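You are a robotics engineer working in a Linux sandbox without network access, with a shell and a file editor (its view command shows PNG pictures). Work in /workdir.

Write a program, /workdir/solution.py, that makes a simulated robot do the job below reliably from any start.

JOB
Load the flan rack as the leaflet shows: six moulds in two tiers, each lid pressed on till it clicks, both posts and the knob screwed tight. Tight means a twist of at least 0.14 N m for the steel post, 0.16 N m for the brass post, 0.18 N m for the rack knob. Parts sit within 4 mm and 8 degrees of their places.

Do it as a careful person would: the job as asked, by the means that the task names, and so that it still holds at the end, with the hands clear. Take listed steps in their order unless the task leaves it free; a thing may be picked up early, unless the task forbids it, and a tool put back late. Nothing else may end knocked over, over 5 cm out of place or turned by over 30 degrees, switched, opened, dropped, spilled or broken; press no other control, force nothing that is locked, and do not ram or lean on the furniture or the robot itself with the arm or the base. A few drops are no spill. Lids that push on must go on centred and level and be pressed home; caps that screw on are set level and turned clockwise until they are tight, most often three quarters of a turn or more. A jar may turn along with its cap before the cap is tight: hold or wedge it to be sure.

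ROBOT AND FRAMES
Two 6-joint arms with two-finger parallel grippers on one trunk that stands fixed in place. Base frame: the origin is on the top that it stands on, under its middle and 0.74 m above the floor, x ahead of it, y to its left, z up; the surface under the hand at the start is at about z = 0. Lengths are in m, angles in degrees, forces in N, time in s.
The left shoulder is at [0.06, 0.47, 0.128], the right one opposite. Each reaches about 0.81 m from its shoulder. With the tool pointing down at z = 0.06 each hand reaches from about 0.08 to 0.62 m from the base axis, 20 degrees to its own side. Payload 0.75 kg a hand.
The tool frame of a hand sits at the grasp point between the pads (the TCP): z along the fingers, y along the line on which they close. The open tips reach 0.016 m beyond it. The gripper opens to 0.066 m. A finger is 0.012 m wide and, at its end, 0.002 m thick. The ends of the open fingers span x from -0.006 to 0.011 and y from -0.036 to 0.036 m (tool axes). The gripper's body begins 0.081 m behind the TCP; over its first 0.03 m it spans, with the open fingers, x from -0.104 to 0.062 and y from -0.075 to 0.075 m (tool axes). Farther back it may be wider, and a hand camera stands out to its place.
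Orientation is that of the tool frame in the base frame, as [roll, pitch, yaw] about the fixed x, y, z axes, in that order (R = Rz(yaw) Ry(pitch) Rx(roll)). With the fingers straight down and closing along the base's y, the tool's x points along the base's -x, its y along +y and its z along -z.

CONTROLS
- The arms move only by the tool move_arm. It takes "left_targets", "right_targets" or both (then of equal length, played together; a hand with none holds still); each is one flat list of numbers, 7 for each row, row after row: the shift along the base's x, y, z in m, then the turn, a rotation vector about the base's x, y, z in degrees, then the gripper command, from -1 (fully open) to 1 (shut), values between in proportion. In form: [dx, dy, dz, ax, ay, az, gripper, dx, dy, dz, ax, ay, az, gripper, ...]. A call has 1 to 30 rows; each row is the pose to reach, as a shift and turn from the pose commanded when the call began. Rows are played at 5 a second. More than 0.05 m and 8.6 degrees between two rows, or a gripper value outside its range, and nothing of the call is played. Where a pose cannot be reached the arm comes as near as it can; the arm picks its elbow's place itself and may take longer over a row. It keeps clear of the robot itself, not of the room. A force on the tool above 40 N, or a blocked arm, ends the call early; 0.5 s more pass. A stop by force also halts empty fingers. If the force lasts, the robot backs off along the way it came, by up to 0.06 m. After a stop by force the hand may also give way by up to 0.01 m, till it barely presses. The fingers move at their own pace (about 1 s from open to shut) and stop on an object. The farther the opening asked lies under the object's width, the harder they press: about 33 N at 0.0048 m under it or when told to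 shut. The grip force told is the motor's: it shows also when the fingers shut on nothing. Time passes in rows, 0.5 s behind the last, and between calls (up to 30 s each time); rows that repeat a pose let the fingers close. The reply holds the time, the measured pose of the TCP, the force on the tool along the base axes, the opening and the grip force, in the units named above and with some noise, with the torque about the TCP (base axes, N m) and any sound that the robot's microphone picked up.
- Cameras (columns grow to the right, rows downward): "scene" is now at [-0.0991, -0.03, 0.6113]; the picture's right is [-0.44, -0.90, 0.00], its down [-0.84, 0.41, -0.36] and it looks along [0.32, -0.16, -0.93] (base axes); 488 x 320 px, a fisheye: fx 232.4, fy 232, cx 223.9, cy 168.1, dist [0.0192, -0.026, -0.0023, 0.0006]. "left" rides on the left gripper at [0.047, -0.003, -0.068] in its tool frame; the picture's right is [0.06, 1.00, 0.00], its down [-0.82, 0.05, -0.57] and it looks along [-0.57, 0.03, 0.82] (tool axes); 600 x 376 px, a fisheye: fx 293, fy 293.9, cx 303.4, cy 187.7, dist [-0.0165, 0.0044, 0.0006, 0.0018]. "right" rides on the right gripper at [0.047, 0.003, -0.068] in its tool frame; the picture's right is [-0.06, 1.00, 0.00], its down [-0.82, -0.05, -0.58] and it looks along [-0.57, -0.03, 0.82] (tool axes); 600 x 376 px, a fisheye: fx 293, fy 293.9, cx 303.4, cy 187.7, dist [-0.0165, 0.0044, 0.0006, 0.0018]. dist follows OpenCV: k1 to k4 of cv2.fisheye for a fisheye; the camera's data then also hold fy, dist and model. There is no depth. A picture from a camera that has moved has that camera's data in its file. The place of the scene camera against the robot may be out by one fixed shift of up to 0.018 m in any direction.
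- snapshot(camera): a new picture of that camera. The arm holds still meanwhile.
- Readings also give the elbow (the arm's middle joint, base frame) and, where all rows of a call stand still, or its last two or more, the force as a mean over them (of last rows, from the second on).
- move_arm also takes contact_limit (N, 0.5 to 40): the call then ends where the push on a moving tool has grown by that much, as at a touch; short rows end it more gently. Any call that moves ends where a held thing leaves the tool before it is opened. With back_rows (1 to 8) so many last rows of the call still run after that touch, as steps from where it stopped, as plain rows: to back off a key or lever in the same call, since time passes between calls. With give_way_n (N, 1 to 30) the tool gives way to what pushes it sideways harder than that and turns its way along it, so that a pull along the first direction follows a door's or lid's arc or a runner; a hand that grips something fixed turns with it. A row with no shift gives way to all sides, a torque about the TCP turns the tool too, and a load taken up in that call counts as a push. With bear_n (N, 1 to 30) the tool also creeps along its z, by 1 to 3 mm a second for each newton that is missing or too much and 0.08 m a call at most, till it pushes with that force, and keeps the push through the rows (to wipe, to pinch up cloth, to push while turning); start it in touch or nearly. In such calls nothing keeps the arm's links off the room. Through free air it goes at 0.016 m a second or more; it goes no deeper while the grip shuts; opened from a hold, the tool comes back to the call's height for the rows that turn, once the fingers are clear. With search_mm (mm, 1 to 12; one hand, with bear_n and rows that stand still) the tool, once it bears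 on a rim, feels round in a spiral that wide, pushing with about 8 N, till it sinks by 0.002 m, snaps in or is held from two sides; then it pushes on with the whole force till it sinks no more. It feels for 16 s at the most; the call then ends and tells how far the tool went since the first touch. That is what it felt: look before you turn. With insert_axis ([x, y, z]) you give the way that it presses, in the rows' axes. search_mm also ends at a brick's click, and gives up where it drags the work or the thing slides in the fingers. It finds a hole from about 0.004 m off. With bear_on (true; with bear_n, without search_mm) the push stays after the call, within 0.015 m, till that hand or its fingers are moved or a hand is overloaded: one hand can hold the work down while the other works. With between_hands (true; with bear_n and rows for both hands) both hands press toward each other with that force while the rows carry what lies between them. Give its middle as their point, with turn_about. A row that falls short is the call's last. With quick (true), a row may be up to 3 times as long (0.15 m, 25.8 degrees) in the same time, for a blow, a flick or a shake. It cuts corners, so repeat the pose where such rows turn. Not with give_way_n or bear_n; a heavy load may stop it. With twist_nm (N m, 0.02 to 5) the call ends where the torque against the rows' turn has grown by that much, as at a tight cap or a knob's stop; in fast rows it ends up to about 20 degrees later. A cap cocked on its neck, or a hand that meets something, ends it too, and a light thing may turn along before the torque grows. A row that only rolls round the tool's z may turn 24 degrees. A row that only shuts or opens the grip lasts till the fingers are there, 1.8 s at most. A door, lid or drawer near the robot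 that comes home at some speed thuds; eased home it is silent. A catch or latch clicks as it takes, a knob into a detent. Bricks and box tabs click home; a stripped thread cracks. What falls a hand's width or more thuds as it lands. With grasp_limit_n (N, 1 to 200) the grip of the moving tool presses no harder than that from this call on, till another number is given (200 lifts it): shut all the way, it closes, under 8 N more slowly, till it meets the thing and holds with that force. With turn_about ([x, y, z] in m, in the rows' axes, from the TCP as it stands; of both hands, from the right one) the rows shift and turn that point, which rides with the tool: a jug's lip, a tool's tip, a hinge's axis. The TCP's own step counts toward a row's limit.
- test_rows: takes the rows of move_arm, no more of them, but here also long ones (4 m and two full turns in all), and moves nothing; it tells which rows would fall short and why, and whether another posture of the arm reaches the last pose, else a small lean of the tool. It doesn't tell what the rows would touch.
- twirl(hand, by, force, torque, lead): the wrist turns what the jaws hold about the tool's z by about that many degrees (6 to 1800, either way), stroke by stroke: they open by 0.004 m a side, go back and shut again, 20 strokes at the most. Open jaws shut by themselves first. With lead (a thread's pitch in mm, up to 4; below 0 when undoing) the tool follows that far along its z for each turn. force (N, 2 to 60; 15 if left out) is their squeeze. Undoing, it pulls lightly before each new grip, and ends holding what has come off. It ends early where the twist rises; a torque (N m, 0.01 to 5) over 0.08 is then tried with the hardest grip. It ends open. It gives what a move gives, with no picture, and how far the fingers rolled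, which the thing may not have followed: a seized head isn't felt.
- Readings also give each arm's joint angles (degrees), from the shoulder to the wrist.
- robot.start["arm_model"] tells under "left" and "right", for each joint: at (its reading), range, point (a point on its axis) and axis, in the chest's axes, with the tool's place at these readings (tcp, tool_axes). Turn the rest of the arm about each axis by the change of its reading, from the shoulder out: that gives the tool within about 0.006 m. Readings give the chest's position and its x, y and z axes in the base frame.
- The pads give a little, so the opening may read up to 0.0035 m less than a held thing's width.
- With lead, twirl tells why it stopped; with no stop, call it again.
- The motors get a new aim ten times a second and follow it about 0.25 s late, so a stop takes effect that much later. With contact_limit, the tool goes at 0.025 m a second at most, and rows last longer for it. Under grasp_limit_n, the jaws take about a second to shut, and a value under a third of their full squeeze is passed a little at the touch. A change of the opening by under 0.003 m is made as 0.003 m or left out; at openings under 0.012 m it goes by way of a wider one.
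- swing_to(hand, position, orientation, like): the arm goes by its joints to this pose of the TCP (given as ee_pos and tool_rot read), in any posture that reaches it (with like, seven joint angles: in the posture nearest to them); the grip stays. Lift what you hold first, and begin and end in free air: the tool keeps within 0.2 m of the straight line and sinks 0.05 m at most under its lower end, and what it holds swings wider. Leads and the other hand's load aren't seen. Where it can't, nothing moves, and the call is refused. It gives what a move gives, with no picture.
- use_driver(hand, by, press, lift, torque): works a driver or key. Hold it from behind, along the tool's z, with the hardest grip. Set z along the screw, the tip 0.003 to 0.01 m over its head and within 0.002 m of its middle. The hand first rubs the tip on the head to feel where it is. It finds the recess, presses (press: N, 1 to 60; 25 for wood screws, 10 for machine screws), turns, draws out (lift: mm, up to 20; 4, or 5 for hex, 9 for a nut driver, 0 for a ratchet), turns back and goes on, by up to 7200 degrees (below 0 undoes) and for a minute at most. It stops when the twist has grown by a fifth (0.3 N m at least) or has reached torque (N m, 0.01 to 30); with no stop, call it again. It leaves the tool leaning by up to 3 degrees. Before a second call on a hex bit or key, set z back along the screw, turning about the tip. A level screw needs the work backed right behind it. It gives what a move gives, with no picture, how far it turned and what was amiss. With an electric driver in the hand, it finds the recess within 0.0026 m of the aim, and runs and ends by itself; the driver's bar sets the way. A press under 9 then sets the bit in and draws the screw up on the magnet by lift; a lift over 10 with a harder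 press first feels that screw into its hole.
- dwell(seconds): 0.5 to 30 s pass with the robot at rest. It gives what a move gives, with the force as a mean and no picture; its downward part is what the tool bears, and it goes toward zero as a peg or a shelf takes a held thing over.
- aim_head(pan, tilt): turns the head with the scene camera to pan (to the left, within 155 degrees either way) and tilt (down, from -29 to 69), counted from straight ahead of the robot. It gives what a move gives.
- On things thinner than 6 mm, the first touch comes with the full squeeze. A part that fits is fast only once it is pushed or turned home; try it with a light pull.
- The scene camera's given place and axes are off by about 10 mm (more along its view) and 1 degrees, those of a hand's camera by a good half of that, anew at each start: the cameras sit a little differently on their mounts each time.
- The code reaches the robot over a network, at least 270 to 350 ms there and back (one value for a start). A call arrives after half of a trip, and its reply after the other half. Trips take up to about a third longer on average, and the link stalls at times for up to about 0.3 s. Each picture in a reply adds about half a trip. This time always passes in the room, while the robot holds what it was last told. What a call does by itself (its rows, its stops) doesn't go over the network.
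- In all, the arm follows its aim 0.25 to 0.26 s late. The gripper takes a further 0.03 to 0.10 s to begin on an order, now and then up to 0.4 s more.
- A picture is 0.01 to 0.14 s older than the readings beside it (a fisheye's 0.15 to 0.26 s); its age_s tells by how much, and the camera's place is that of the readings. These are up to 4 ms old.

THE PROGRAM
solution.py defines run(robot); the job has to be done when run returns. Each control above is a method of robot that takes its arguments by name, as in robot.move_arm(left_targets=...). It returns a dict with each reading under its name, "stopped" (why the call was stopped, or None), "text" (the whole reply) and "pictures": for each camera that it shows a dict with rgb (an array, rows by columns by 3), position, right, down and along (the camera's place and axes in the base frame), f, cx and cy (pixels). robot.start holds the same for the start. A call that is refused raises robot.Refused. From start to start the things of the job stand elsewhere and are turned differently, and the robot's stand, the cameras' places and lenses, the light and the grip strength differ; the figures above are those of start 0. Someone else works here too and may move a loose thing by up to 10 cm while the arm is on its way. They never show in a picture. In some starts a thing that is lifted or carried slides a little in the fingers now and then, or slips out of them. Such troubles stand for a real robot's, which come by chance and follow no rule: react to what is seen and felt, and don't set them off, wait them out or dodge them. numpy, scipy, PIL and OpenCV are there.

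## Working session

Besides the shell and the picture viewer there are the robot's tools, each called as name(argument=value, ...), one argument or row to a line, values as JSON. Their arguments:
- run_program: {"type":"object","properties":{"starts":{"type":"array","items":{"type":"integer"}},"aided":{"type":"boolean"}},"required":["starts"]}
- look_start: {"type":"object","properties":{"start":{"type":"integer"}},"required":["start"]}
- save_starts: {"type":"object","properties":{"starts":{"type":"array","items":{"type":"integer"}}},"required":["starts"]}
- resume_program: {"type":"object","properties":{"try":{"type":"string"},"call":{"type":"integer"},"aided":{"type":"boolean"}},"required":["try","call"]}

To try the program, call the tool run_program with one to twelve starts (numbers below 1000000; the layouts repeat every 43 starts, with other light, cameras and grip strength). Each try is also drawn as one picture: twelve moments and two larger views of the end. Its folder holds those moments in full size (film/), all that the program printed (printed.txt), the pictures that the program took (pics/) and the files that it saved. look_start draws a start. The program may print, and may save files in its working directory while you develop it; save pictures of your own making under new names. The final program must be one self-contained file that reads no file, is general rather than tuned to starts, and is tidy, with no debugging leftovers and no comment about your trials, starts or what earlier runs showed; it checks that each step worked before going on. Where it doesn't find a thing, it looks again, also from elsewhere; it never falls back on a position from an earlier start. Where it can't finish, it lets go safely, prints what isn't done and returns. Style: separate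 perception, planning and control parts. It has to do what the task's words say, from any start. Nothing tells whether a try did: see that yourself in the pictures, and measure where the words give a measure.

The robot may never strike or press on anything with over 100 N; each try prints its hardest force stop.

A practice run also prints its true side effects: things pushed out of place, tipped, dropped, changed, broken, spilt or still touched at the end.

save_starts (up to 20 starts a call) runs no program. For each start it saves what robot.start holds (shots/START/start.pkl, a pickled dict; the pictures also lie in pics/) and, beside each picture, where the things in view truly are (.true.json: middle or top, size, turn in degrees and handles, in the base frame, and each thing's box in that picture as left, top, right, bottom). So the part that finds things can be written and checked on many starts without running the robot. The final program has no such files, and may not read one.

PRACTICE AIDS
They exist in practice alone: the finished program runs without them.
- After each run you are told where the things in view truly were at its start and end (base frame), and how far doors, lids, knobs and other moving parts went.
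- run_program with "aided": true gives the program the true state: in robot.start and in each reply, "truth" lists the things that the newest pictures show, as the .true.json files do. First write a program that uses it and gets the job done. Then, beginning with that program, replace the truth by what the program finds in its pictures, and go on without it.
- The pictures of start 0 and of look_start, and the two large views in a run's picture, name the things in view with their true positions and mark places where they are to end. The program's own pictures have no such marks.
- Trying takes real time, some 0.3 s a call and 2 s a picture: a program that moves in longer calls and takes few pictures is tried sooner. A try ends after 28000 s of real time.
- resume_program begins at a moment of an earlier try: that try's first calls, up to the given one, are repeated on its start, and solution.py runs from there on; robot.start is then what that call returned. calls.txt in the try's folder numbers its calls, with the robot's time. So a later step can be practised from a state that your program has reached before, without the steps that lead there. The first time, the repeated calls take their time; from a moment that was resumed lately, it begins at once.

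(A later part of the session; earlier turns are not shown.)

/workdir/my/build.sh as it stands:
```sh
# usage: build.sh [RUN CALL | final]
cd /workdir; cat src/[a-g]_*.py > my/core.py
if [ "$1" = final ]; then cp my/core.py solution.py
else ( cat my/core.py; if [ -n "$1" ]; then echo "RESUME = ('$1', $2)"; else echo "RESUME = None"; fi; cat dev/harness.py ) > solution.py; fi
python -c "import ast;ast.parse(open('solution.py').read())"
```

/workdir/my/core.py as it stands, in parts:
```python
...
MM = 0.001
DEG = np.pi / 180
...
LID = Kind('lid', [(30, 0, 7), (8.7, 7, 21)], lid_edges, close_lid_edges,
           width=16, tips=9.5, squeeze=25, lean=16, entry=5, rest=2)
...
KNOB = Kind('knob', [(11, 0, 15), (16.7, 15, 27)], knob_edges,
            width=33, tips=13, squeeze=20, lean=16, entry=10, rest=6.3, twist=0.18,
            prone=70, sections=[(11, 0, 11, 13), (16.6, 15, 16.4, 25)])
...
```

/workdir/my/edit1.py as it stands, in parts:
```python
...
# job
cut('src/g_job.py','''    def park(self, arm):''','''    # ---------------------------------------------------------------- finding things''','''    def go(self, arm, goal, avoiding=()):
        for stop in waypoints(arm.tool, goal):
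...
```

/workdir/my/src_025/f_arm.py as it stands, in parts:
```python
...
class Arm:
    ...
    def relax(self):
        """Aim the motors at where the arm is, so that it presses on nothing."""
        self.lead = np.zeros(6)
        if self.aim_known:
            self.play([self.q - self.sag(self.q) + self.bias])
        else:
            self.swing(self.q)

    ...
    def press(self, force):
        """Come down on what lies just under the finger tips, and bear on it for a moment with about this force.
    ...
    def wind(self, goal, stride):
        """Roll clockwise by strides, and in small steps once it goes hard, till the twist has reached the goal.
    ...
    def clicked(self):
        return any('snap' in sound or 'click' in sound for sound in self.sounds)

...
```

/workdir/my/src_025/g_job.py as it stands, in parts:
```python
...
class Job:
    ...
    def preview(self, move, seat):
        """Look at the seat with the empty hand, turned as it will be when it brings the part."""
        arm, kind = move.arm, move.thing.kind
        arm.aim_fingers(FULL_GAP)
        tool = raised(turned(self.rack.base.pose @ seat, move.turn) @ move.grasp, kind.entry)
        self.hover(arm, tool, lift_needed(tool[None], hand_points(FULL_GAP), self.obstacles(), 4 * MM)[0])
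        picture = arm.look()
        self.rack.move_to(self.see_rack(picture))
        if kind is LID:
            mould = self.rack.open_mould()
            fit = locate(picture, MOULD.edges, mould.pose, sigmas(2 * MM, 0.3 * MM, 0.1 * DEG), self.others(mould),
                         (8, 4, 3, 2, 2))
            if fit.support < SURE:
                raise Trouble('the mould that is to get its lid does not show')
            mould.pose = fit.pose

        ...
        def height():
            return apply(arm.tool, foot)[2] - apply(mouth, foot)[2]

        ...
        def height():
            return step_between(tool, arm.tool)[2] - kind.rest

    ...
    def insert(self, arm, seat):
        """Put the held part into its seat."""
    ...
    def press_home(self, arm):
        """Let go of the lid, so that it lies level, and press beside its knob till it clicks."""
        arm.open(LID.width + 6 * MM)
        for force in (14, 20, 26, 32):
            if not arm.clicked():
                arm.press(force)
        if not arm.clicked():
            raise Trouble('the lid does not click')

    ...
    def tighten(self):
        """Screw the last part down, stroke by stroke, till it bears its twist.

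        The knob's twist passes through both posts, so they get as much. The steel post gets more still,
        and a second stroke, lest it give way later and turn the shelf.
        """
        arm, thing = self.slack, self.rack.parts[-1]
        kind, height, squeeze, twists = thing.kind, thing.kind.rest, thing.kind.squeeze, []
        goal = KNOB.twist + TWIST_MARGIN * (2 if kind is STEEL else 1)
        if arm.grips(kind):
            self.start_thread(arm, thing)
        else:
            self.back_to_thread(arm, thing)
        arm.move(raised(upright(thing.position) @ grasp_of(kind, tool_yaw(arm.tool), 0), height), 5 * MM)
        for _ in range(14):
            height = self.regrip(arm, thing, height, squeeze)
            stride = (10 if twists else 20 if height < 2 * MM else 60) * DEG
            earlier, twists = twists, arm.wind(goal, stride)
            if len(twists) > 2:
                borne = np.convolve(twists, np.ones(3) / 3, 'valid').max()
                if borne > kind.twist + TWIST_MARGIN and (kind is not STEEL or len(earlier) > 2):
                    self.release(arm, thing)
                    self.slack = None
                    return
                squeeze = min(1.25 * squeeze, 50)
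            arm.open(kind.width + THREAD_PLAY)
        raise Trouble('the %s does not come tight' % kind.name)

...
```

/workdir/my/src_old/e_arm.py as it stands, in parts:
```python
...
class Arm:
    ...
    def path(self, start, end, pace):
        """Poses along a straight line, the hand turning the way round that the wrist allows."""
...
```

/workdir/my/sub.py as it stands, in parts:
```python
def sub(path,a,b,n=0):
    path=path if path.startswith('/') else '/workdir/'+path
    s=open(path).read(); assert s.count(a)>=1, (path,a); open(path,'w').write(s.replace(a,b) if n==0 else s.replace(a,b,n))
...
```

```bash
cd /workdir && python - <<'E'
import sys; sys.path.insert(0,'my')
from sub import sub
sub('src/g_job.py','''            if kind is LID:
                arm.press(10)
''','''            if kind is LID and height() > -drop:
                arm.press(10)
''')
sub('src/g_job.py','''        for force in (14, 20, 26, 32):
            if not arm.clicked():
                arm.press(force)
        if not arm.clicked():''','''        for force in (22, 27, 32):
            if arm.clicked():
                return
            try:
                arm.press(force)
            except Trouble:
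                arm.relax()
        if not arm.clicked():''')
E
sh my/build.sh && python my/dry.py 0 && python my/tight.py 025 | cut -c1-140 && grep -c . solution.py
```

```text
0 cpu 16 t 837 moL*0/0 moR0/0 moL0/0 moL12/40 liR0/76 liR0/76 liR0/76 stL*0/0 stR0/38 shL12/48 brR0/0 moL*0/0 moR0/1 moL0/4 moL*0/0 moR0/0 liR0/76 liR0/79 liR0/87 coR0/5 knR0/0
025_start43
  steel N40 20/0 20/17 4/20 | steel  shelf 0 cover 0 base 0
  steel N40 10/18 4/13 4/20 4/21 3/21 2/18 4/16 | steel  shelf 0 cover 0 base 0
  steel N50 10/19 4/15 4/18 4/21 4/23 1/20 2/18 | steel  shelf 0 cover 0 base 0
  brass N40 20/1 20/13 3/19 | steel 0 shelf 0 cover 0 base 0
  brass N40 10/16 4/23 1/21 1/21 | steel 0 shelf -1 cover 0 base 0
  knob  N20 20/4 20/17 4/23 1/23 | steel -1 shelf -1 cover -7 base -1
025_start48
  steel N40 20/1 20/10 4/20 4/19 4/24 3/28 1/26 | steel  shelf 0 cover 0 base 0
  steel N50 10/27 1/25 1/29 | steel  shelf 0 cover 0 base 0
  brass N40 20/-4 20/20 1/25 1/25 | steel 0 shelf -1 cover 0 base 0
  knob  N20 20/2 20/18 4/24 1/25 | steel 0 shelf 0 cover -7 base 0
025_start50
  steel N40 60/-1 60/13 4/14 4/20 4/18 4/23 3/30 | steel  shelf 0 cover 0 base 0
  steel N50 10/17 4/22 4/22 2/18 4/11 4/14 4/27 | steel  shelf 0 cover 0 base 0
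  brass N40 20/4 20/15 4/23 | steel -1 shelf 0 cover 0 base 0
  brass N40 10/16 4/12 4/16 4/21 3/17 2/20 3/16 | steel -1 shelf -2 cover 0 base 0
  knob  N20 20/2 20/8 4/6 4/13 4/14 4/15 4/22 2/20 | steel 0 shelf 0 cover -4 base 0
  knob  N25 10/25 1/20 1/24 | steel -4 shelf -4 cover -8 base 0
025_start54
  steel N40 20/7 4/12 4/17 4/15 4/23 4/15 3/14 | steel  shelf 0 cover 0 base 0
  steel N50 10/13 4/21 4/20 4/14 4/12 4/23 4/20 | steel  shelf 0 cover 0 base 0
  brass N40 60/2 24/8 | steel 0 shelf -1 cover 0 base 0
  brass N40 20/-1 20/20 1/20 1/21 1/17 | steel 0 shelf 0 cover 0 base 0
  knob  N20 20/5 20/18 3/23 1/17 1/23 | steel 0 shelf 0 cover -8 base 0
025_start59
  steel N40 20/5 20/16 4/21 | steel  shelf 0 cover 0 base 0
  steel N40 10/14 4/19 4/27 2/26 1/16 3/17 4/17 | steel  shelf 0 cover 0 base 0
  steel N50 10/10 4/14 4/21 4/18 4/17 4/18 4/23 | steel  shelf 0 cover 0 base 0
  brass N40 20/1 20/16 4/22 | steel 0 shelf 0 cover 0 base 0
  brass N40 10/16 4/16 4/24 2/26 | steel 0 shelf 0 cover 0 base 0
  knob  N20 20/2 20/18 3/19 3/23 1/21 1/22 | steel 0 shelf -1 cover -8 base 0
025_start61
  steel N40 20/0 20/9 4/11 4/17 4/24 4/22 2/23 2/19 | steel  shelf 0 cover 0 base 0
  steel N50 10/26 1/20 1/19 4/12 4/18 4/20 4/25 | steel  shelf 0 cover 0 base 0
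  brass N40 20/0 20/18 3/22 1/24 | steel 0 shelf 0 cover 0 base 0
  knob  N20 20/6 20/20 1/25 1/27 | steel 0 shelf 0 cover -12 base 0
1985
```

```bash
cd /workdir && python - <<'E'
import sys; sys.path.insert(0,'my')
from sub import sub
sub('src/g_job.py','''            stride = (10 if twists else 20 if height < 2 * MM else 60) * DEG
            earlier, twists = twists, arm.wind(goal, stride)
''','''            stride = (4 if kind is KNOB else 10) if twists else 20 if height < 3 * MM else 60
            earlier, twists = twists, arm.wind(goal, stride * DEG)
''')
E
sh my/build.sh && python my/dry.py 3 && grep -n "stride" solution.py
```

```text
3 cpu 19 t 890 moR16/48 moL*0/0 moR0/0 moL4/12 liR4/88 liR0/76 liR0/76 stL*0/0 stR0/39 shL*0/0 shR0/6 brR0/1 moL*0/0 moR8/48 moL*0/0 moR0/0 moL8/33 liR12/112 liR0/79 liR8/102 coR0/8 knR0/12
1581:    def wind(self, goal, stride):
1582:        """Roll clockwise by strides, and in small steps once it goes hard, till the twist has reached the goal.
1589:            step = np.clip((goal - np.mean(twists[-2:])) / self.THREAD_STIFFNESS, DEG, 4 * DEG) if twists else stride
2136:            stride = (4 if kind is KNOB else 10) if twists else 20 if height < 3 * MM else 60
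2137:            earlier, twists = twists, arm.wind(goal, stride * DEG)
```

```bash
cd /workdir && ls && wc -l src/*.py solution.py dev/harness.py && sh my/build.sh && python my/dry.py 0 3 | tail -5
```

```text
dev
my
pics
runs
shots
solution.py
src
start0
   184 src/a_geometry.py
   157 src/b_picture.py
   338 src/c_parts.py
   433 src/d_search.py
   222 src/e_plan.py
   293 src/f_arm.py
   582 src/g_job.py
  2383 solution.py
   173 dev/harness.py
  4765 total
0 cpu 14 t 837 moL*0/0 moR0/0 moL0/0 moL12/40 liR0/76 liR0/76 liR0/76 stL*0/0 stR0/38 shL12/48 brR0/0 moL*0/0 moR0/1 moL0/4 moL*0/0 moR0/0 liR0/76 liR0/79 liR0/87 coR0/5 knR0/0
3 cpu 16 t 890 moR16/48 moL*0/0 moR0/0 moL4/12 liR4/88 liR0/76 liR0/76 stL*0/0 stR0/39 shL*0/0 shR0/6 brR0/1 moL*0/0 moR8/48 moL*0/0 moR0/0 moL8/33 liR12/112 liR0/79 liR8/102 coR0/8 knR0/12
```

```bash
cd /workdir && cat src/g_job.py
```

```text
# ======================================================================================
# The job
# ======================================================================================
TIER = [MOULD] * 3 + [LID] * 3
LEAFLET = TIER + [STEEL, SHELF, BRASS] + TIER + [COVER, KNOB]
PATIENCE = 12
STAGING_REACH = 0.53
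SURE = 0.35
TWIST_MARGIN = 0.03
THREAD_PLAY = 14 * MM


class Job:
    """Knows where the rack and the loose parts are, and works through the leaflet."""

    def __init__(self, robot):
        self.arms = [Arm(robot, 'left'), Arm(robot, 'right')]
        self.shoulders = [arm.kin.shoulder for arm in self.arms]
        self.rack = self.ground = self.slack = None
        self.loose, self.missed, self.doubts, self.fixed, self.surveys = [], [], [], TRUNK, 0

    # ---------------------------------------------------------------- getting about
    def obstacles(self, without=None):
        things = self.loose + (self.rack.parts if self.rack else [])
        held = [arm.held for arm in self.arms]
        return np.vstack([self.fixed, part_obstacles(t for t in things if t is not without and t not in held)])

    def go(self, arm, goal, avoiding=()):
        for stop in waypoints(arm.tool, goal):
            arm.follow(route(arm.kin, arm.tool, stop, arm.points(), np.vstack([self.obstacles(), *avoiding])))

    def park(self, arm):
        goal = park_pose(arm.kin)
        if np.linalg.norm(step_between(arm.tool, goal)[:3]) > 30 * MM:
            self.go(arm, goal)

    def travel(self, arm, goal, avoiding=()):
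        for other in self.arms:
            if other is not arm:
                self.park(other)
        self.go(arm, goal, avoiding)

    # ---------------------------------------------------------------- finding things
    def overview(self):
        pictures = []
        for arm in self.arms:
            arm.aim_fingers(FULL_GAP)
            for tool in overview_poses(arm.kin, self.surveys):
                self.travel(arm, tool)
                pictures.append(arm.look())
        self.surveys += 1
        return pictures

    def pinned(self, pictures):
        return [arm.pin(picture) for arm in self.arms for picture in pictures if picture.camera == arm.side]

    def circle_plate(self, arm, kind, place):
        """Sightings of a plate from several sides."""
        sightings = []
        for tool in calibration_poses(arm.kin, place):
            if arm.kin.stretch(tool) < arm.kin.longest:
                self.travel(arm, tool)
                picture = arm.look()
                fit = sight_plate(picture, kind, place)
                if fit.support > 0.5:
                    sightings.append((picture.joints, inverse(fit.pose) @ picture.pose))
                    place = fit.pose[:3, 3] * [1, 1, 0]
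        if len(sightings) < 4:
            raise Trouble('the %s does not show well enough' % kind.name)
        return sightings

    def prepare(self):
        """Calibrate the arms, one on the base and one on the shelf, and take stock of the table."""
        for arm in self.arms:
            arm.draw_in()
        pictures = self.overview()
        for arm in self.arms:
            own = [picture for picture in pictures if picture.camera == arm.side]
            arm.mount = finger_mount(own, arm.kin, arm.offsets)
        places = find_plates(self.pinned(pictures))
        arms = sorted(self.arms, key=lambda arm: flat_distance(arm.kin.shoulder, places[0])
                      - flat_distance(arm.kin.shoulder, places[1]))
        plates = [Thing(kind, upright(place)) for kind, place in zip((BASE, SHELF), places)]
        sightings = [self.circle_plate(arm, plate.kind, plate.position) for arm, plate in zip(arms, plates)]
        mounts = [arm.mount for arm in arms]
        for _ in range(2):
            ground = Ground(self.pinned(pictures), plates)
            for arm, plate, seen, mount in zip(arms, plates, sightings, mounts):
                arm.offsets, arm.mount, plate.pose = solve_calibration(
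                    arm.kin, mount, seen, ground.level(plate.position, PLATE_RADIUS))
        base = plates[0]
        second = best_sighting([picture for picture in self.pinned(pictures) if picture.camera == arms[1].side],
                               base.position, partial(sight_plate, kind=BASE, near=base.position))
        if second.support < 0.5:
            raise Trouble('the %s hand does not see the base' % arms[1].side)
        turns = shoulder_errors([arm.kin.shoulder for arm in arms], [base.pose, second.pose])
        for arm, turn in zip(arms, turns):
            arm.offsets[0] += turn * arm.kin.swing
        base.pose = upright(arms[0].kin.shoulder, turns[0]) @ pose(-arms[0].kin.shoulder) @ base.pose
        self.rack = Rack(base)
        self.note_stock(self.pinned(pictures))

    def astray(self):
        """The parts that lie on the rack, but not in their places."""
        return [thing for thing in self.loose if self.rack.bears(thing)]

    def out_of_order(self, thing):
        return self.rack.bears(thing) or lies(thing.pose)

    def note_stock(self, pictures):
        self.ground, found = take_stock(pictures, self.rack.parts + self.astray(), self.shoulders, self.missed)
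        self.loose, self.fixed = self.astray() + found, ground_obstacles(self.ground)

    def survey(self):
        """Look over the whole table again."""
        pictures = self.overview()
        fit = best_sighting(pictures, self.rack.base.position,
                            partial(search_rack, rack=self.rack, blockers=solids_of(self.astray())))
        if not self.astray():
            if fit.support < SURE:
                raise Trouble('the rack is not in view')
            self.rack.move_to(fit.pose)
        self.note_stock(pictures)

    def others(self, thing):
        return solids_of(other for other in self.loose + self.rack.parts if other is not thing)

    def refind(self, arm, thing, within):
        """Update the pose of a loose thing from a new picture."""
        fit = sight_loose(arm.look(), thing, within, self.others(thing), (8 if self.rack.bears(thing) else 0.4) * DEG)
        if fit.support < SURE:
            self.loose.remove(thing)
            self.missed.append(thing)
            raise Trouble('the %s is not where it was seen' % thing.kind.name)
        thing.pose = at_rest(fit.pose)

    def approach(self, move):
        """Look at the thing from near by; tells whether it stands or lies as the move was planned for."""
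        arm, thing, axis = move.arm, move.thing, move.thing.pose[:3, 2]
        arm.aim_fingers(FULL_GAP)
        anywhere_near = part_obstacles([thing]) + [0, 0, 0.1, 0, 0]
        self.travel(arm, viewpoint(arm.kin, thing, thing.pose @ move.grasp, self.obstacles()), [anywhere_near])
        self.refind(arm, thing, 30 * MM)
        return thing.pose[:3, 2] @ axis > np.cos(35 * DEG)

    def see_rack(self, picture, blockers=()):
        """The base's pose as this picture shows it."""
        fit = sight_rack(picture, self.rack, [*blockers, *solids_of(
            thing for thing in self.loose if all(thing is not arm.held for arm in self.arms))])
        if fit.support < SURE:
            raise Trouble('the rack is not where it was seen')
        return fit.pose

    def see_hold(self, arm, picture):
        """Note how the held thing sits in the fingers now; tells whether that shows."""
        fit = sight_held(picture, arm.held.kind, arm.tool, arm.hold)
        if not arm.grips(arm.held.kind):
            raise Trouble('the %s has left the hand' % arm.held.kind.name)
        if fit.support > SURE:
            arm.hold = inverse(arm.tool) @ fit.pose
        return fit.support > SURE

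    def preview(self, move, seat):
        """Look at the seat with the empty hand, turned as it will be when it brings the part."""
        arm, kind = move.arm, move.thing.kind
        arm.aim_fingers(FULL_GAP)
        tool = raised(turned(self.rack.base.pose @ seat, move.turn) @ move.grasp, kind.entry)
        self.hover(arm, tool, lift_needed(tool[None], hand_points(FULL_GAP), self.obstacles(), 4 * MM)[0])
        picture = arm.look()
        self.rack.move_to(self.see_rack(picture))
        if kind is LID:
            mould = self.rack.open_mould()
            fit = locate(picture, MOULD.edges, mould.pose, sigmas(2 * MM, 0.3 * MM, 0.1 * DEG), self.others(mould),
                         (8, 4, 3, 2, 2))
            if fit.support < SURE:
                raise Trouble('the mould that is to get its lid does not show')
            mould.pose = fit.pose

    # ---------------------------------------------------------------- choosing
    def best_move(self, things, target, into_seat):
        return cheapest(plan_move(arm, thing, target, self.obstacles(thing), into_seat)
                        for thing in things for arm in self.arms)

    def rescue(self, thing):
        """The move that puts a part back on the table, upright, and the spot for it."""
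        others, plans = [other for other in self.loose + self.rack.parts if other is not thing], []
        for arm in self.arms:
            spots = free_spots(self.ground, others, thing.kind, [thing.position, arm.kin.shoulder], 0.3)
            plans += [(plan_move(arm, thing, spot, self.obstacles(thing), False), spot)
                      for spot in (spots if lies(thing.pose) else [thing.home])]
        if not any(move for move, _ in plans):
            raise Trouble('neither hand can set the %s right' % thing.kind.name)
        return min(plans, key=lambda plan: plan[0].cost if plan[0] else np.inf)

    def choose(self, kind, target):
        """The next move for a part of this kind, and the spot on the table for it, unless it goes to its seat.

        A part that is astray or lies is set right first; one that the wrong hand reaches is put ready for the other.
        """
        for thing in self.loose:
            if self.out_of_order(thing):
                return self.rescue(thing)
        things = [thing for thing in self.loose if thing.kind is kind]
        things = [thing for thing in things if thing.staged] or things
        if not things:
            self.missed.clear()
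            raise Trouble('no %s is in view' % kind.name)
        direct = self.best_move(things, target, True)
        if direct and (things[0].staged or tilt_of(-direct.grasp) < 9 * DEG):
            return direct, None
        spots = free_spots(self.ground, self.loose + self.rack.parts, kind, self.shoulders, STAGING_REACH)
        second = self.best_move([Thing(kind, spot) for spot in spots], target, True)
        first = second and self.best_move(things, second.thing.pose, False)
        if first and (not direct or first.cost + second.cost + STAGING_COST < direct.cost):
            return first, second.thing.pose
        if not direct:
            raise Trouble('neither hand can bring the %s to its place' % kind.name)
        return direct, None

    # ---------------------------------------------------------------- taking and putting
    def grasp(self, arm, thing, grasp):
        """From over the thing, bring the fingers round it and shut them."""
        kind, tool = thing.kind, thing.pose @ grasp
        arm.shunned.append(tool)
        arm.move(raised(tool, thing.clear - 5 * MM), 10 * MM)
        arm.settle(tool, tolerance=1.5 * MM)
        arm.move(tool, 10 * MM)
        arm.centre(tool)
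        if np.linalg.norm(step_between(arm.tool, tool)[:3]) > 5 * MM:
            raise Trouble('the fingers do not get round the %s' % kind.name)
        arm.hold = inverse(arm.tool) @ thing.pose
        arm.hold[1, 3] -= apply(arm.hold, kind.tips * UP)[1]
        arm.shut(kind.squeeze)
        if not arm.grips(kind):
            raise Trouble('the fingers have not got the %s' % kind.name)
        arm.shunned.pop()

    def take(self, arm, thing, target, into_seat):
        """Pick up the thing that the hand has come near to; gives the move that is to bring it to the target."""
        kind, move = thing.kind, plan_move(arm, thing, target, self.obstacles(thing), into_seat)
        if move is None:
            raise Trouble('the %s is out of reach' % kind.name)
        arm.aim_fingers(kind.opening)
        self.travel(arm, raised(thing.pose @ move.grasp, thing.clear))
        self.refind(arm, thing, 0)
        self.grasp(arm, thing, move.grasp)
        arm.held, thing.home = thing, thing.pose if into_seat else turned(target, move.turn)
        room = kind.tips if lies(thing.pose) else 6 * MM if self.rack.bears(thing) else 0
        arm.move(pose((22 * MM + room) * (UP if lies(thing.pose) else thing.pose[:3, 2])) @ arm.tool, 10 * MM)
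        return move

    def hover(self, arm, tool, height):
        """Go over a pose of the tool, by some way more than the height if the arm reaches there."""
        poses = [raised(tool, height + extra) for extra in (HOVER, 10 * MM, 6 * MM)]
        self.travel(arm, next((p for p in poses if arm.kin.stretch(p) < arm.kin.longest - MM), poses[-1]))

    def release(self, arm, thing):
        """Open the fingers and raise them straight up till they are clear of the thing."""
        arm.open(thing.kind.opening)
        rise = thing.position[2] + thing.kind.height + 8 * MM - apply(arm.tool, TIP)[2]
        if rise > 0:
            arm.move(raised(arm.tool, rise), 10 * MM)

    def lay_down(self, arm):
        """Put the held thing on the table, at its home."""
        thing = arm.held
        self.hover(arm, thing.home @ inverse(arm.hold), 8 * MM)
        self.see_hold(arm, arm.look())
        tool = thing.home @ inverse(arm.hold)
        arm.move(raised(tool, 5 * MM), 6 * MM)
        arm.move(raised(tool, -3 * MM), 2 * MM, touching=True)
        thing.pose = thing.home
        self.release(arm, thing)

    def enter(self, arm, kind, tool, reach):
        """Dip the part in the fingers into the mouth of its seat; tells whether it has gone in.

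        Where it lands on the rim, it is lifted and tried again, first in the same spot, then around it.
        """
        foot, drop = arm.hold[:3, 3], min(kind.entry - kind.rest, 6 * MM)
        mouth = raised(tool, kind.entry)

        def height():
            return apply(arm.tool, foot)[2] - apply(mouth, foot)[2]

        arm.move(arm.before_dip(mouth, foot, 5 * MM), 6 * MM)
        arm.sounds.clear()
        rim, depth = -np.inf, max(arm.give(foot, 9), 7 * MM)
        for shift in [np.zeros(3)] * 2 + list(reach * heading(np.array([0, 180, 120, 300, 60, 240]) * DEG)):
            arm.settle(pose(shift) @ mouth, foot, arm.dip_way(foot))
            arm.dip(foot, -depth - height(), depth + 2 * MM)
            if kind is LID and height() > -drop:
                arm.press(10)
            rim = max(rim, height())
            if arm.clicked() or height() < max(-0.5 * drop, rim - 0.7 * drop):
                return True
            arm.dip(foot, 5 * MM - height(), 2.5 * MM)
        return False

    def sink(self, arm, kind, tool):
        """Lower the part, which has entered its seat, all the way."""
        def height():
            return step_between(tool, arm.tool)[2] - kind.rest

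        foot = arm.hold[:3, 3]
        depth = max(arm.give(foot, 4), 4 * MM)
        if kind.period:
            arm.move(raised(tool, -2 * MM), 2.5 * MM, touching=True)
        if height() > 0.5 * MM:
            arm.dip(foot, -depth - height(), depth + 1.5 * MM)
        if not -8 * MM < height() < (6 if kind.period else 3.5) * MM:
            raise Trouble('the %s does not go into its seat' % kind.name)

    def line_up(self, arm, seat):
        """Bring the held part over its seat and take a last look; gives the tool's pose that seats it."""
        kind = arm.held.kind
        self.hover(arm, self.rack.base.pose @ seat @ inverse(arm.hold), kind.entry)
        picture = arm.look()
        if not self.see_hold(arm, picture):
            raise Trouble('the %s does not sit right in the hand' % kind.name)
        if not kind.period:
            base = self.see_rack(picture, Thing(kind, arm.tool @ arm.hold).solids())
            if kind is not LID:
                self.rack.move_to(base)
            elif flat_distance(base[:3, 3], self.rack.base.position) > 5 * MM:
                raise Trouble('the rack has moved')
        return self.rack.base.pose @ seat @ inverse(arm.hold)

    def on_stud(self, arm, seat):
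        """Whether a picture, too, shows the part in the fingers down on its stud."""
        kind, picture = arm.held.kind, arm.look()
        if not self.see_hold(arm, picture):
            return False
        self.rack.move_to(self.see_rack(picture, Thing(kind, arm.tool @ arm.hold).solids()))
        off = (inverse(self.rack.base.pose @ seat) @ arm.tool @ arm.hold)[:3, 3]
        return np.hypot(*off[:2]) < 3 * MM and off[2] < kind.entry - 2.5 * MM

    def insert(self, arm, seat):
        """Put the held part into its seat."""
        thing, kind = arm.held, arm.held.kind
        for reach in (1.4 * MM, 2.2 * MM, 3 * MM):
            tool = self.line_up(arm, seat)
            if self.enter(arm, kind, tool, reach):
                self.sink(arm, kind, tool)
                if not kind.twist or self.on_stud(arm, seat):
                    thing.pose = self.rack.base.pose @ seat
                    return
                arm.move(raised(arm.tool, kind.entry), 5 * MM)
        raise Trouble('the %s does not find its way in' % kind.name)

    def press_home(self, arm):
        """Let go of the lid, so that it lies level, and press beside its knob till it clicks."""
        arm.open(LID.width + 6 * MM)
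        for force in (22, 27, 32):
            if arm.clicked():
                return
            try:
                arm.press(force)
            except Trouble:
                arm.relax()
        if not arm.clicked():
            raise Trouble('the lid does not click')

    def sits_right(self, arm, thing, seat):
        """Look at a part that has been put in its seat, note where it is, and tell whether that will do."""
        kind = thing.kind
        arm.aim_fingers(FULL_GAP)
        self.travel(arm, viewpoint(arm.kin, thing, arm.tool, self.obstacles()))
        picture = arm.look()
        if not kind.period:
            self.rack.move_to(self.see_rack(picture))
        place = self.rack.base.pose @ seat
        fit = sight(picture, kind, place, self.others(thing), (0.4 if kind is MOULD else 3) * DEG)
        if fit.support < SURE:
            raise Trouble('the %s does not show in its place' % kind.name)
        off = inverse(place) @ fit.pose
        thing.pose = upright(fit.pose[:3, 3], yaw_of(fit.pose))
        return (np.hypot(*off[:2, 3]) < (6 if kind.period else 3) * MM and abs(off[2, 3]) < 4 * MM
                and tilt_of(off) < 5 * DEG and abs(yaw_of(off)) < 2.5 * DEG)

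    def reseat(self, move, seat):
        """Take a part that sits askew, lift it a little and set it down in its place."""
        arm, thing, kind = move.arm, move.thing, move.thing.kind
        lift = (4 if kind.period else 11) * MM
        arm.aim_fingers(kind.opening)
        self.travel(arm, raised(thing.pose @ move.grasp, kind.clear))
        self.grasp(arm, thing, move.grasp)
        arm.move(raised(arm.tool, lift), 5 * MM)
        tool = self.rack.base.pose @ seat @ inverse(arm.hold)
        if kind.period:
            arm.move(raised(tool, lift), 5 * MM)
        elif not self.enter(arm, kind, tool, 2 * MM):
            arm.held = thing
            raise Trouble('the %s does not find its way in' % kind.name)
        self.sink(arm, kind, tool)
        self.release(arm, thing)

    def inspect(self, move, seat):
        """Make sure that the part sits in its seat, setting it right if need be."""
        thing = move.thing
        for _ in range(2):
            if self.sits_right(move.arm, thing, seat):
                break
            self.reseat(move, seat)
        else:
            if not self.sits_right(move.arm, thing, seat):
                raise Trouble('the %s does not sit in its place' % thing.kind.name)
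        place = self.rack.base.pose @ seat
        thing.pose = turned(place, yaw_of(inverse(place) @ thing.pose))

    def add(self, kind):
        """Put the next part on the rack, or bring it a stage nearer."""
        seat = self.rack.seat(kind)
        move, spot = self.choose(kind, self.rack.base.pose @ seat)
        arm, thing, tool = move.arm, move.thing, move.thing.pose @ move.grasp
        try:
            if spot is None:
                self.preview(move, seat)
                if self.approach(move):
                    self.put_on(arm, thing, self.rack.seat(kind) if kind is LID else seat)
            elif self.approach(move):
                thing.staged = not self.out_of_order(thing)
                self.take(arm, thing, spot, False)
                self.lay_down(arm)
        except Trouble:
            arm.shunned.append(tool)
            raise

    def put_on(self, arm, thing, seat):
        """Take the thing that the hand has come near to, and put it in its seat on the rack."""
        kind, move = thing.kind, self.take(arm, thing, self.rack.base.pose @ seat, True)
        seat = turned(seat, move.turn)
        self.insert(arm, seat)
        if kind.twist:
            arm.held, self.slack = None, arm
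        elif kind is LID:
            self.press_home(arm)
            self.release(arm, thing)
            try:
                self.inspect(move, seat)
            except Trouble as trouble:
                self.doubts.append('a lid has clicked, but %s' % trouble)
                self.clear_hands()
                thing.pose = self.rack.base.pose @ seat
        else:
            self.release(arm, thing)
            self.inspect(move, seat)
        self.loose.remove(thing)
        self.rack.parts.append(thing)

    # ---------------------------------------------------------------- screwing
    def start_thread(self, arm, thing):
        """Turn the part, which is still in the fingers, so that its thread takes, and let go of it."""
        arm.swivel(arm.hold[:3, 3], min(arm.roll_left(1), 150 * DEG))
        arm.open(thing.kind.width + THREAD_PLAY, bearing_on=True)

    def back_to_thread(self, arm, thing):
        """After a trouble, come over the part that is being screwed on. If it has gone, it is to be put on again."""
        kind = thing.kind
        arm.aim_fingers(kind.width + THREAD_PLAY)
        tool = upright(thing.position) @ grasp_of(kind, arm.kin.azimuth(thing.position), 0)
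        self.travel(arm, raised(tool, kind.rest + kind.clear))
        try:
            self.see_thread(arm, thing, kind.rest / 2)
        except Trouble:
            self.rack.parts.remove(thing)
            self.slack = None
            raise

    def see_thread(self, arm, thing, height):
        """Look at the part that is being screwed on; gives its height over its seat."""
        fit = sight(arm.look(), thing.kind, raised(thing.pose, height), tilt=DEG)
        if fit.support < SURE:
            raise Trouble('the %s does not show on its stud' % thing.kind.name)
        shift = (apply(fit.pose, thing.kind.tips * UP) - thing.position) * [1, 1, 0]
        self.rack.move_to(pose(shift) @ self.rack.base.pose)
        return fit.pose[2, 3] - thing.position[2]

    def regrip(self, arm, thing, height, squeeze):
        """Roll the open fingers back and take the part on the wrist's axis; gives its height over its seat."""
        for share in (1 / 3, 1 / 2, 1):
            arm.roll(-share * arm.roll_left(-1))
            arm.idle_twists.append(-arm.twist)
        height = self.see_thread(arm, thing, height)
        arm.centre(raised(upright(thing.position) @ grasp_of(thing.kind, tool_yaw(arm.tool), 0), height))
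        arm.shut(squeeze)
        if not arm.grips(thing.kind):
            raise Trouble('the fingers have not got the %s' % thing.kind.name)
        return height

    def tighten(self):
        """Screw the last part down, stroke by stroke, till it bears its twist.

        The knob's twist passes through both posts, so they get as much. The steel post gets more still,
        and a second stroke, lest it give way later and turn the shelf.
        """
        arm, thing = self.slack, self.rack.parts[-1]
        kind, height, squeeze, twists = thing.kind, thing.kind.rest, thing.kind.squeeze, []
        goal = KNOB.twist + TWIST_MARGIN * (2 if kind is STEEL else 1)
        if arm.grips(kind):
            self.start_thread(arm, thing)
        else:
            self.back_to_thread(arm, thing)
        arm.move(raised(upright(thing.position) @ grasp_of(kind, tool_yaw(arm.tool), 0), height), 5 * MM)
        for _ in range(14):
            height = self.regrip(arm, thing, height, squeeze)
            stride = (4 if kind is KNOB else 10) if twists else 20 if height < 3 * MM else 60
            earlier, twists = twists, arm.wind(goal, stride * DEG)
            if len(twists) > 2:
                borne = np.convolve(twists, np.ones(3) / 3, 'valid').max()
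                if borne > kind.twist + TWIST_MARGIN and (kind is not STEEL or len(earlier) > 2):
                    self.release(arm, thing)
                    self.slack = None
                    return
                squeeze = min(1.25 * squeeze, 50)
            arm.open(kind.width + THREAD_PLAY)
        raise Trouble('the %s does not come tight' % kind.name)

    # ---------------------------------------------------------------- the whole
    def clear_hands(self):
        """Put down what is held and bring the hands up."""
        for arm in self.arms:
            if arm.held and arm.grips(arm.held.kind):
                self.rise(arm)
                self.lay_down(arm)
            if arm.grip > 0.99:
                arm.open(min(arm.gap + 14 * MM, FULL_GAP))
            self.rise(arm)

    def rise(self, arm):
        if not arm.aim_known:
            arm.relax()
        lift = lift_needed(arm.tool[None], arm.points(), self.obstacles(), 15 * MM)[0]
        if lift > 0:
            way = between(arm.kin, arm.tool, raised(arm.tool, lift), 10 * MM)[1:]
            arm.follow([arm.kin.drawn_in(tool, 3 * MM) for tool in way])

    def undone(self):
        placed = len(self.rack.parts) - 1 if self.rack else 0
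        tighten = ['tighten the ' + self.rack.parts[-1].kind.name] if self.slack else []
        return tighten + ['put on a ' + kind.name for kind in LEAFLET[placed:]]

    def step(self):
        if self.rack is None:
            self.prepare()
        elif self.slack:
            self.tighten()
        else:
            self.add(LEAFLET[len(self.rack.parts) - 1])

    def work(self):
        """Go step by step. After any trouble, clear the hands and look over the table before trying again."""
        in_vain, in_order = 0, True
        while self.undone() and in_vain < PATIENCE:
            before = len(self.undone())
            try:
                if not in_order:
                    self.clear_hands()
                    if self.rack:
                        self.survey()
                self.step()
                in_order = True
            except Trouble as trouble:
                print('Trouble: %s.' % trouble)
                in_order = False
            in_vain = in_vain + 1 if len(self.undone()) == before else 0
        try:
            self.clear_hands()
            for arm in self.arms:
                self.park(arm)
        except Trouble as trouble:
            print('Trouble: %s.' % trouble)


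def run(robot):
    job = Job(robot)
    job.work()
    for doubt in job.doubts:
        print('Not sure: %s.' % doubt)
    print('Not done: %s.' % ', '.join(job.undone()) if job.undone() else 'The rack is loaded.')
```

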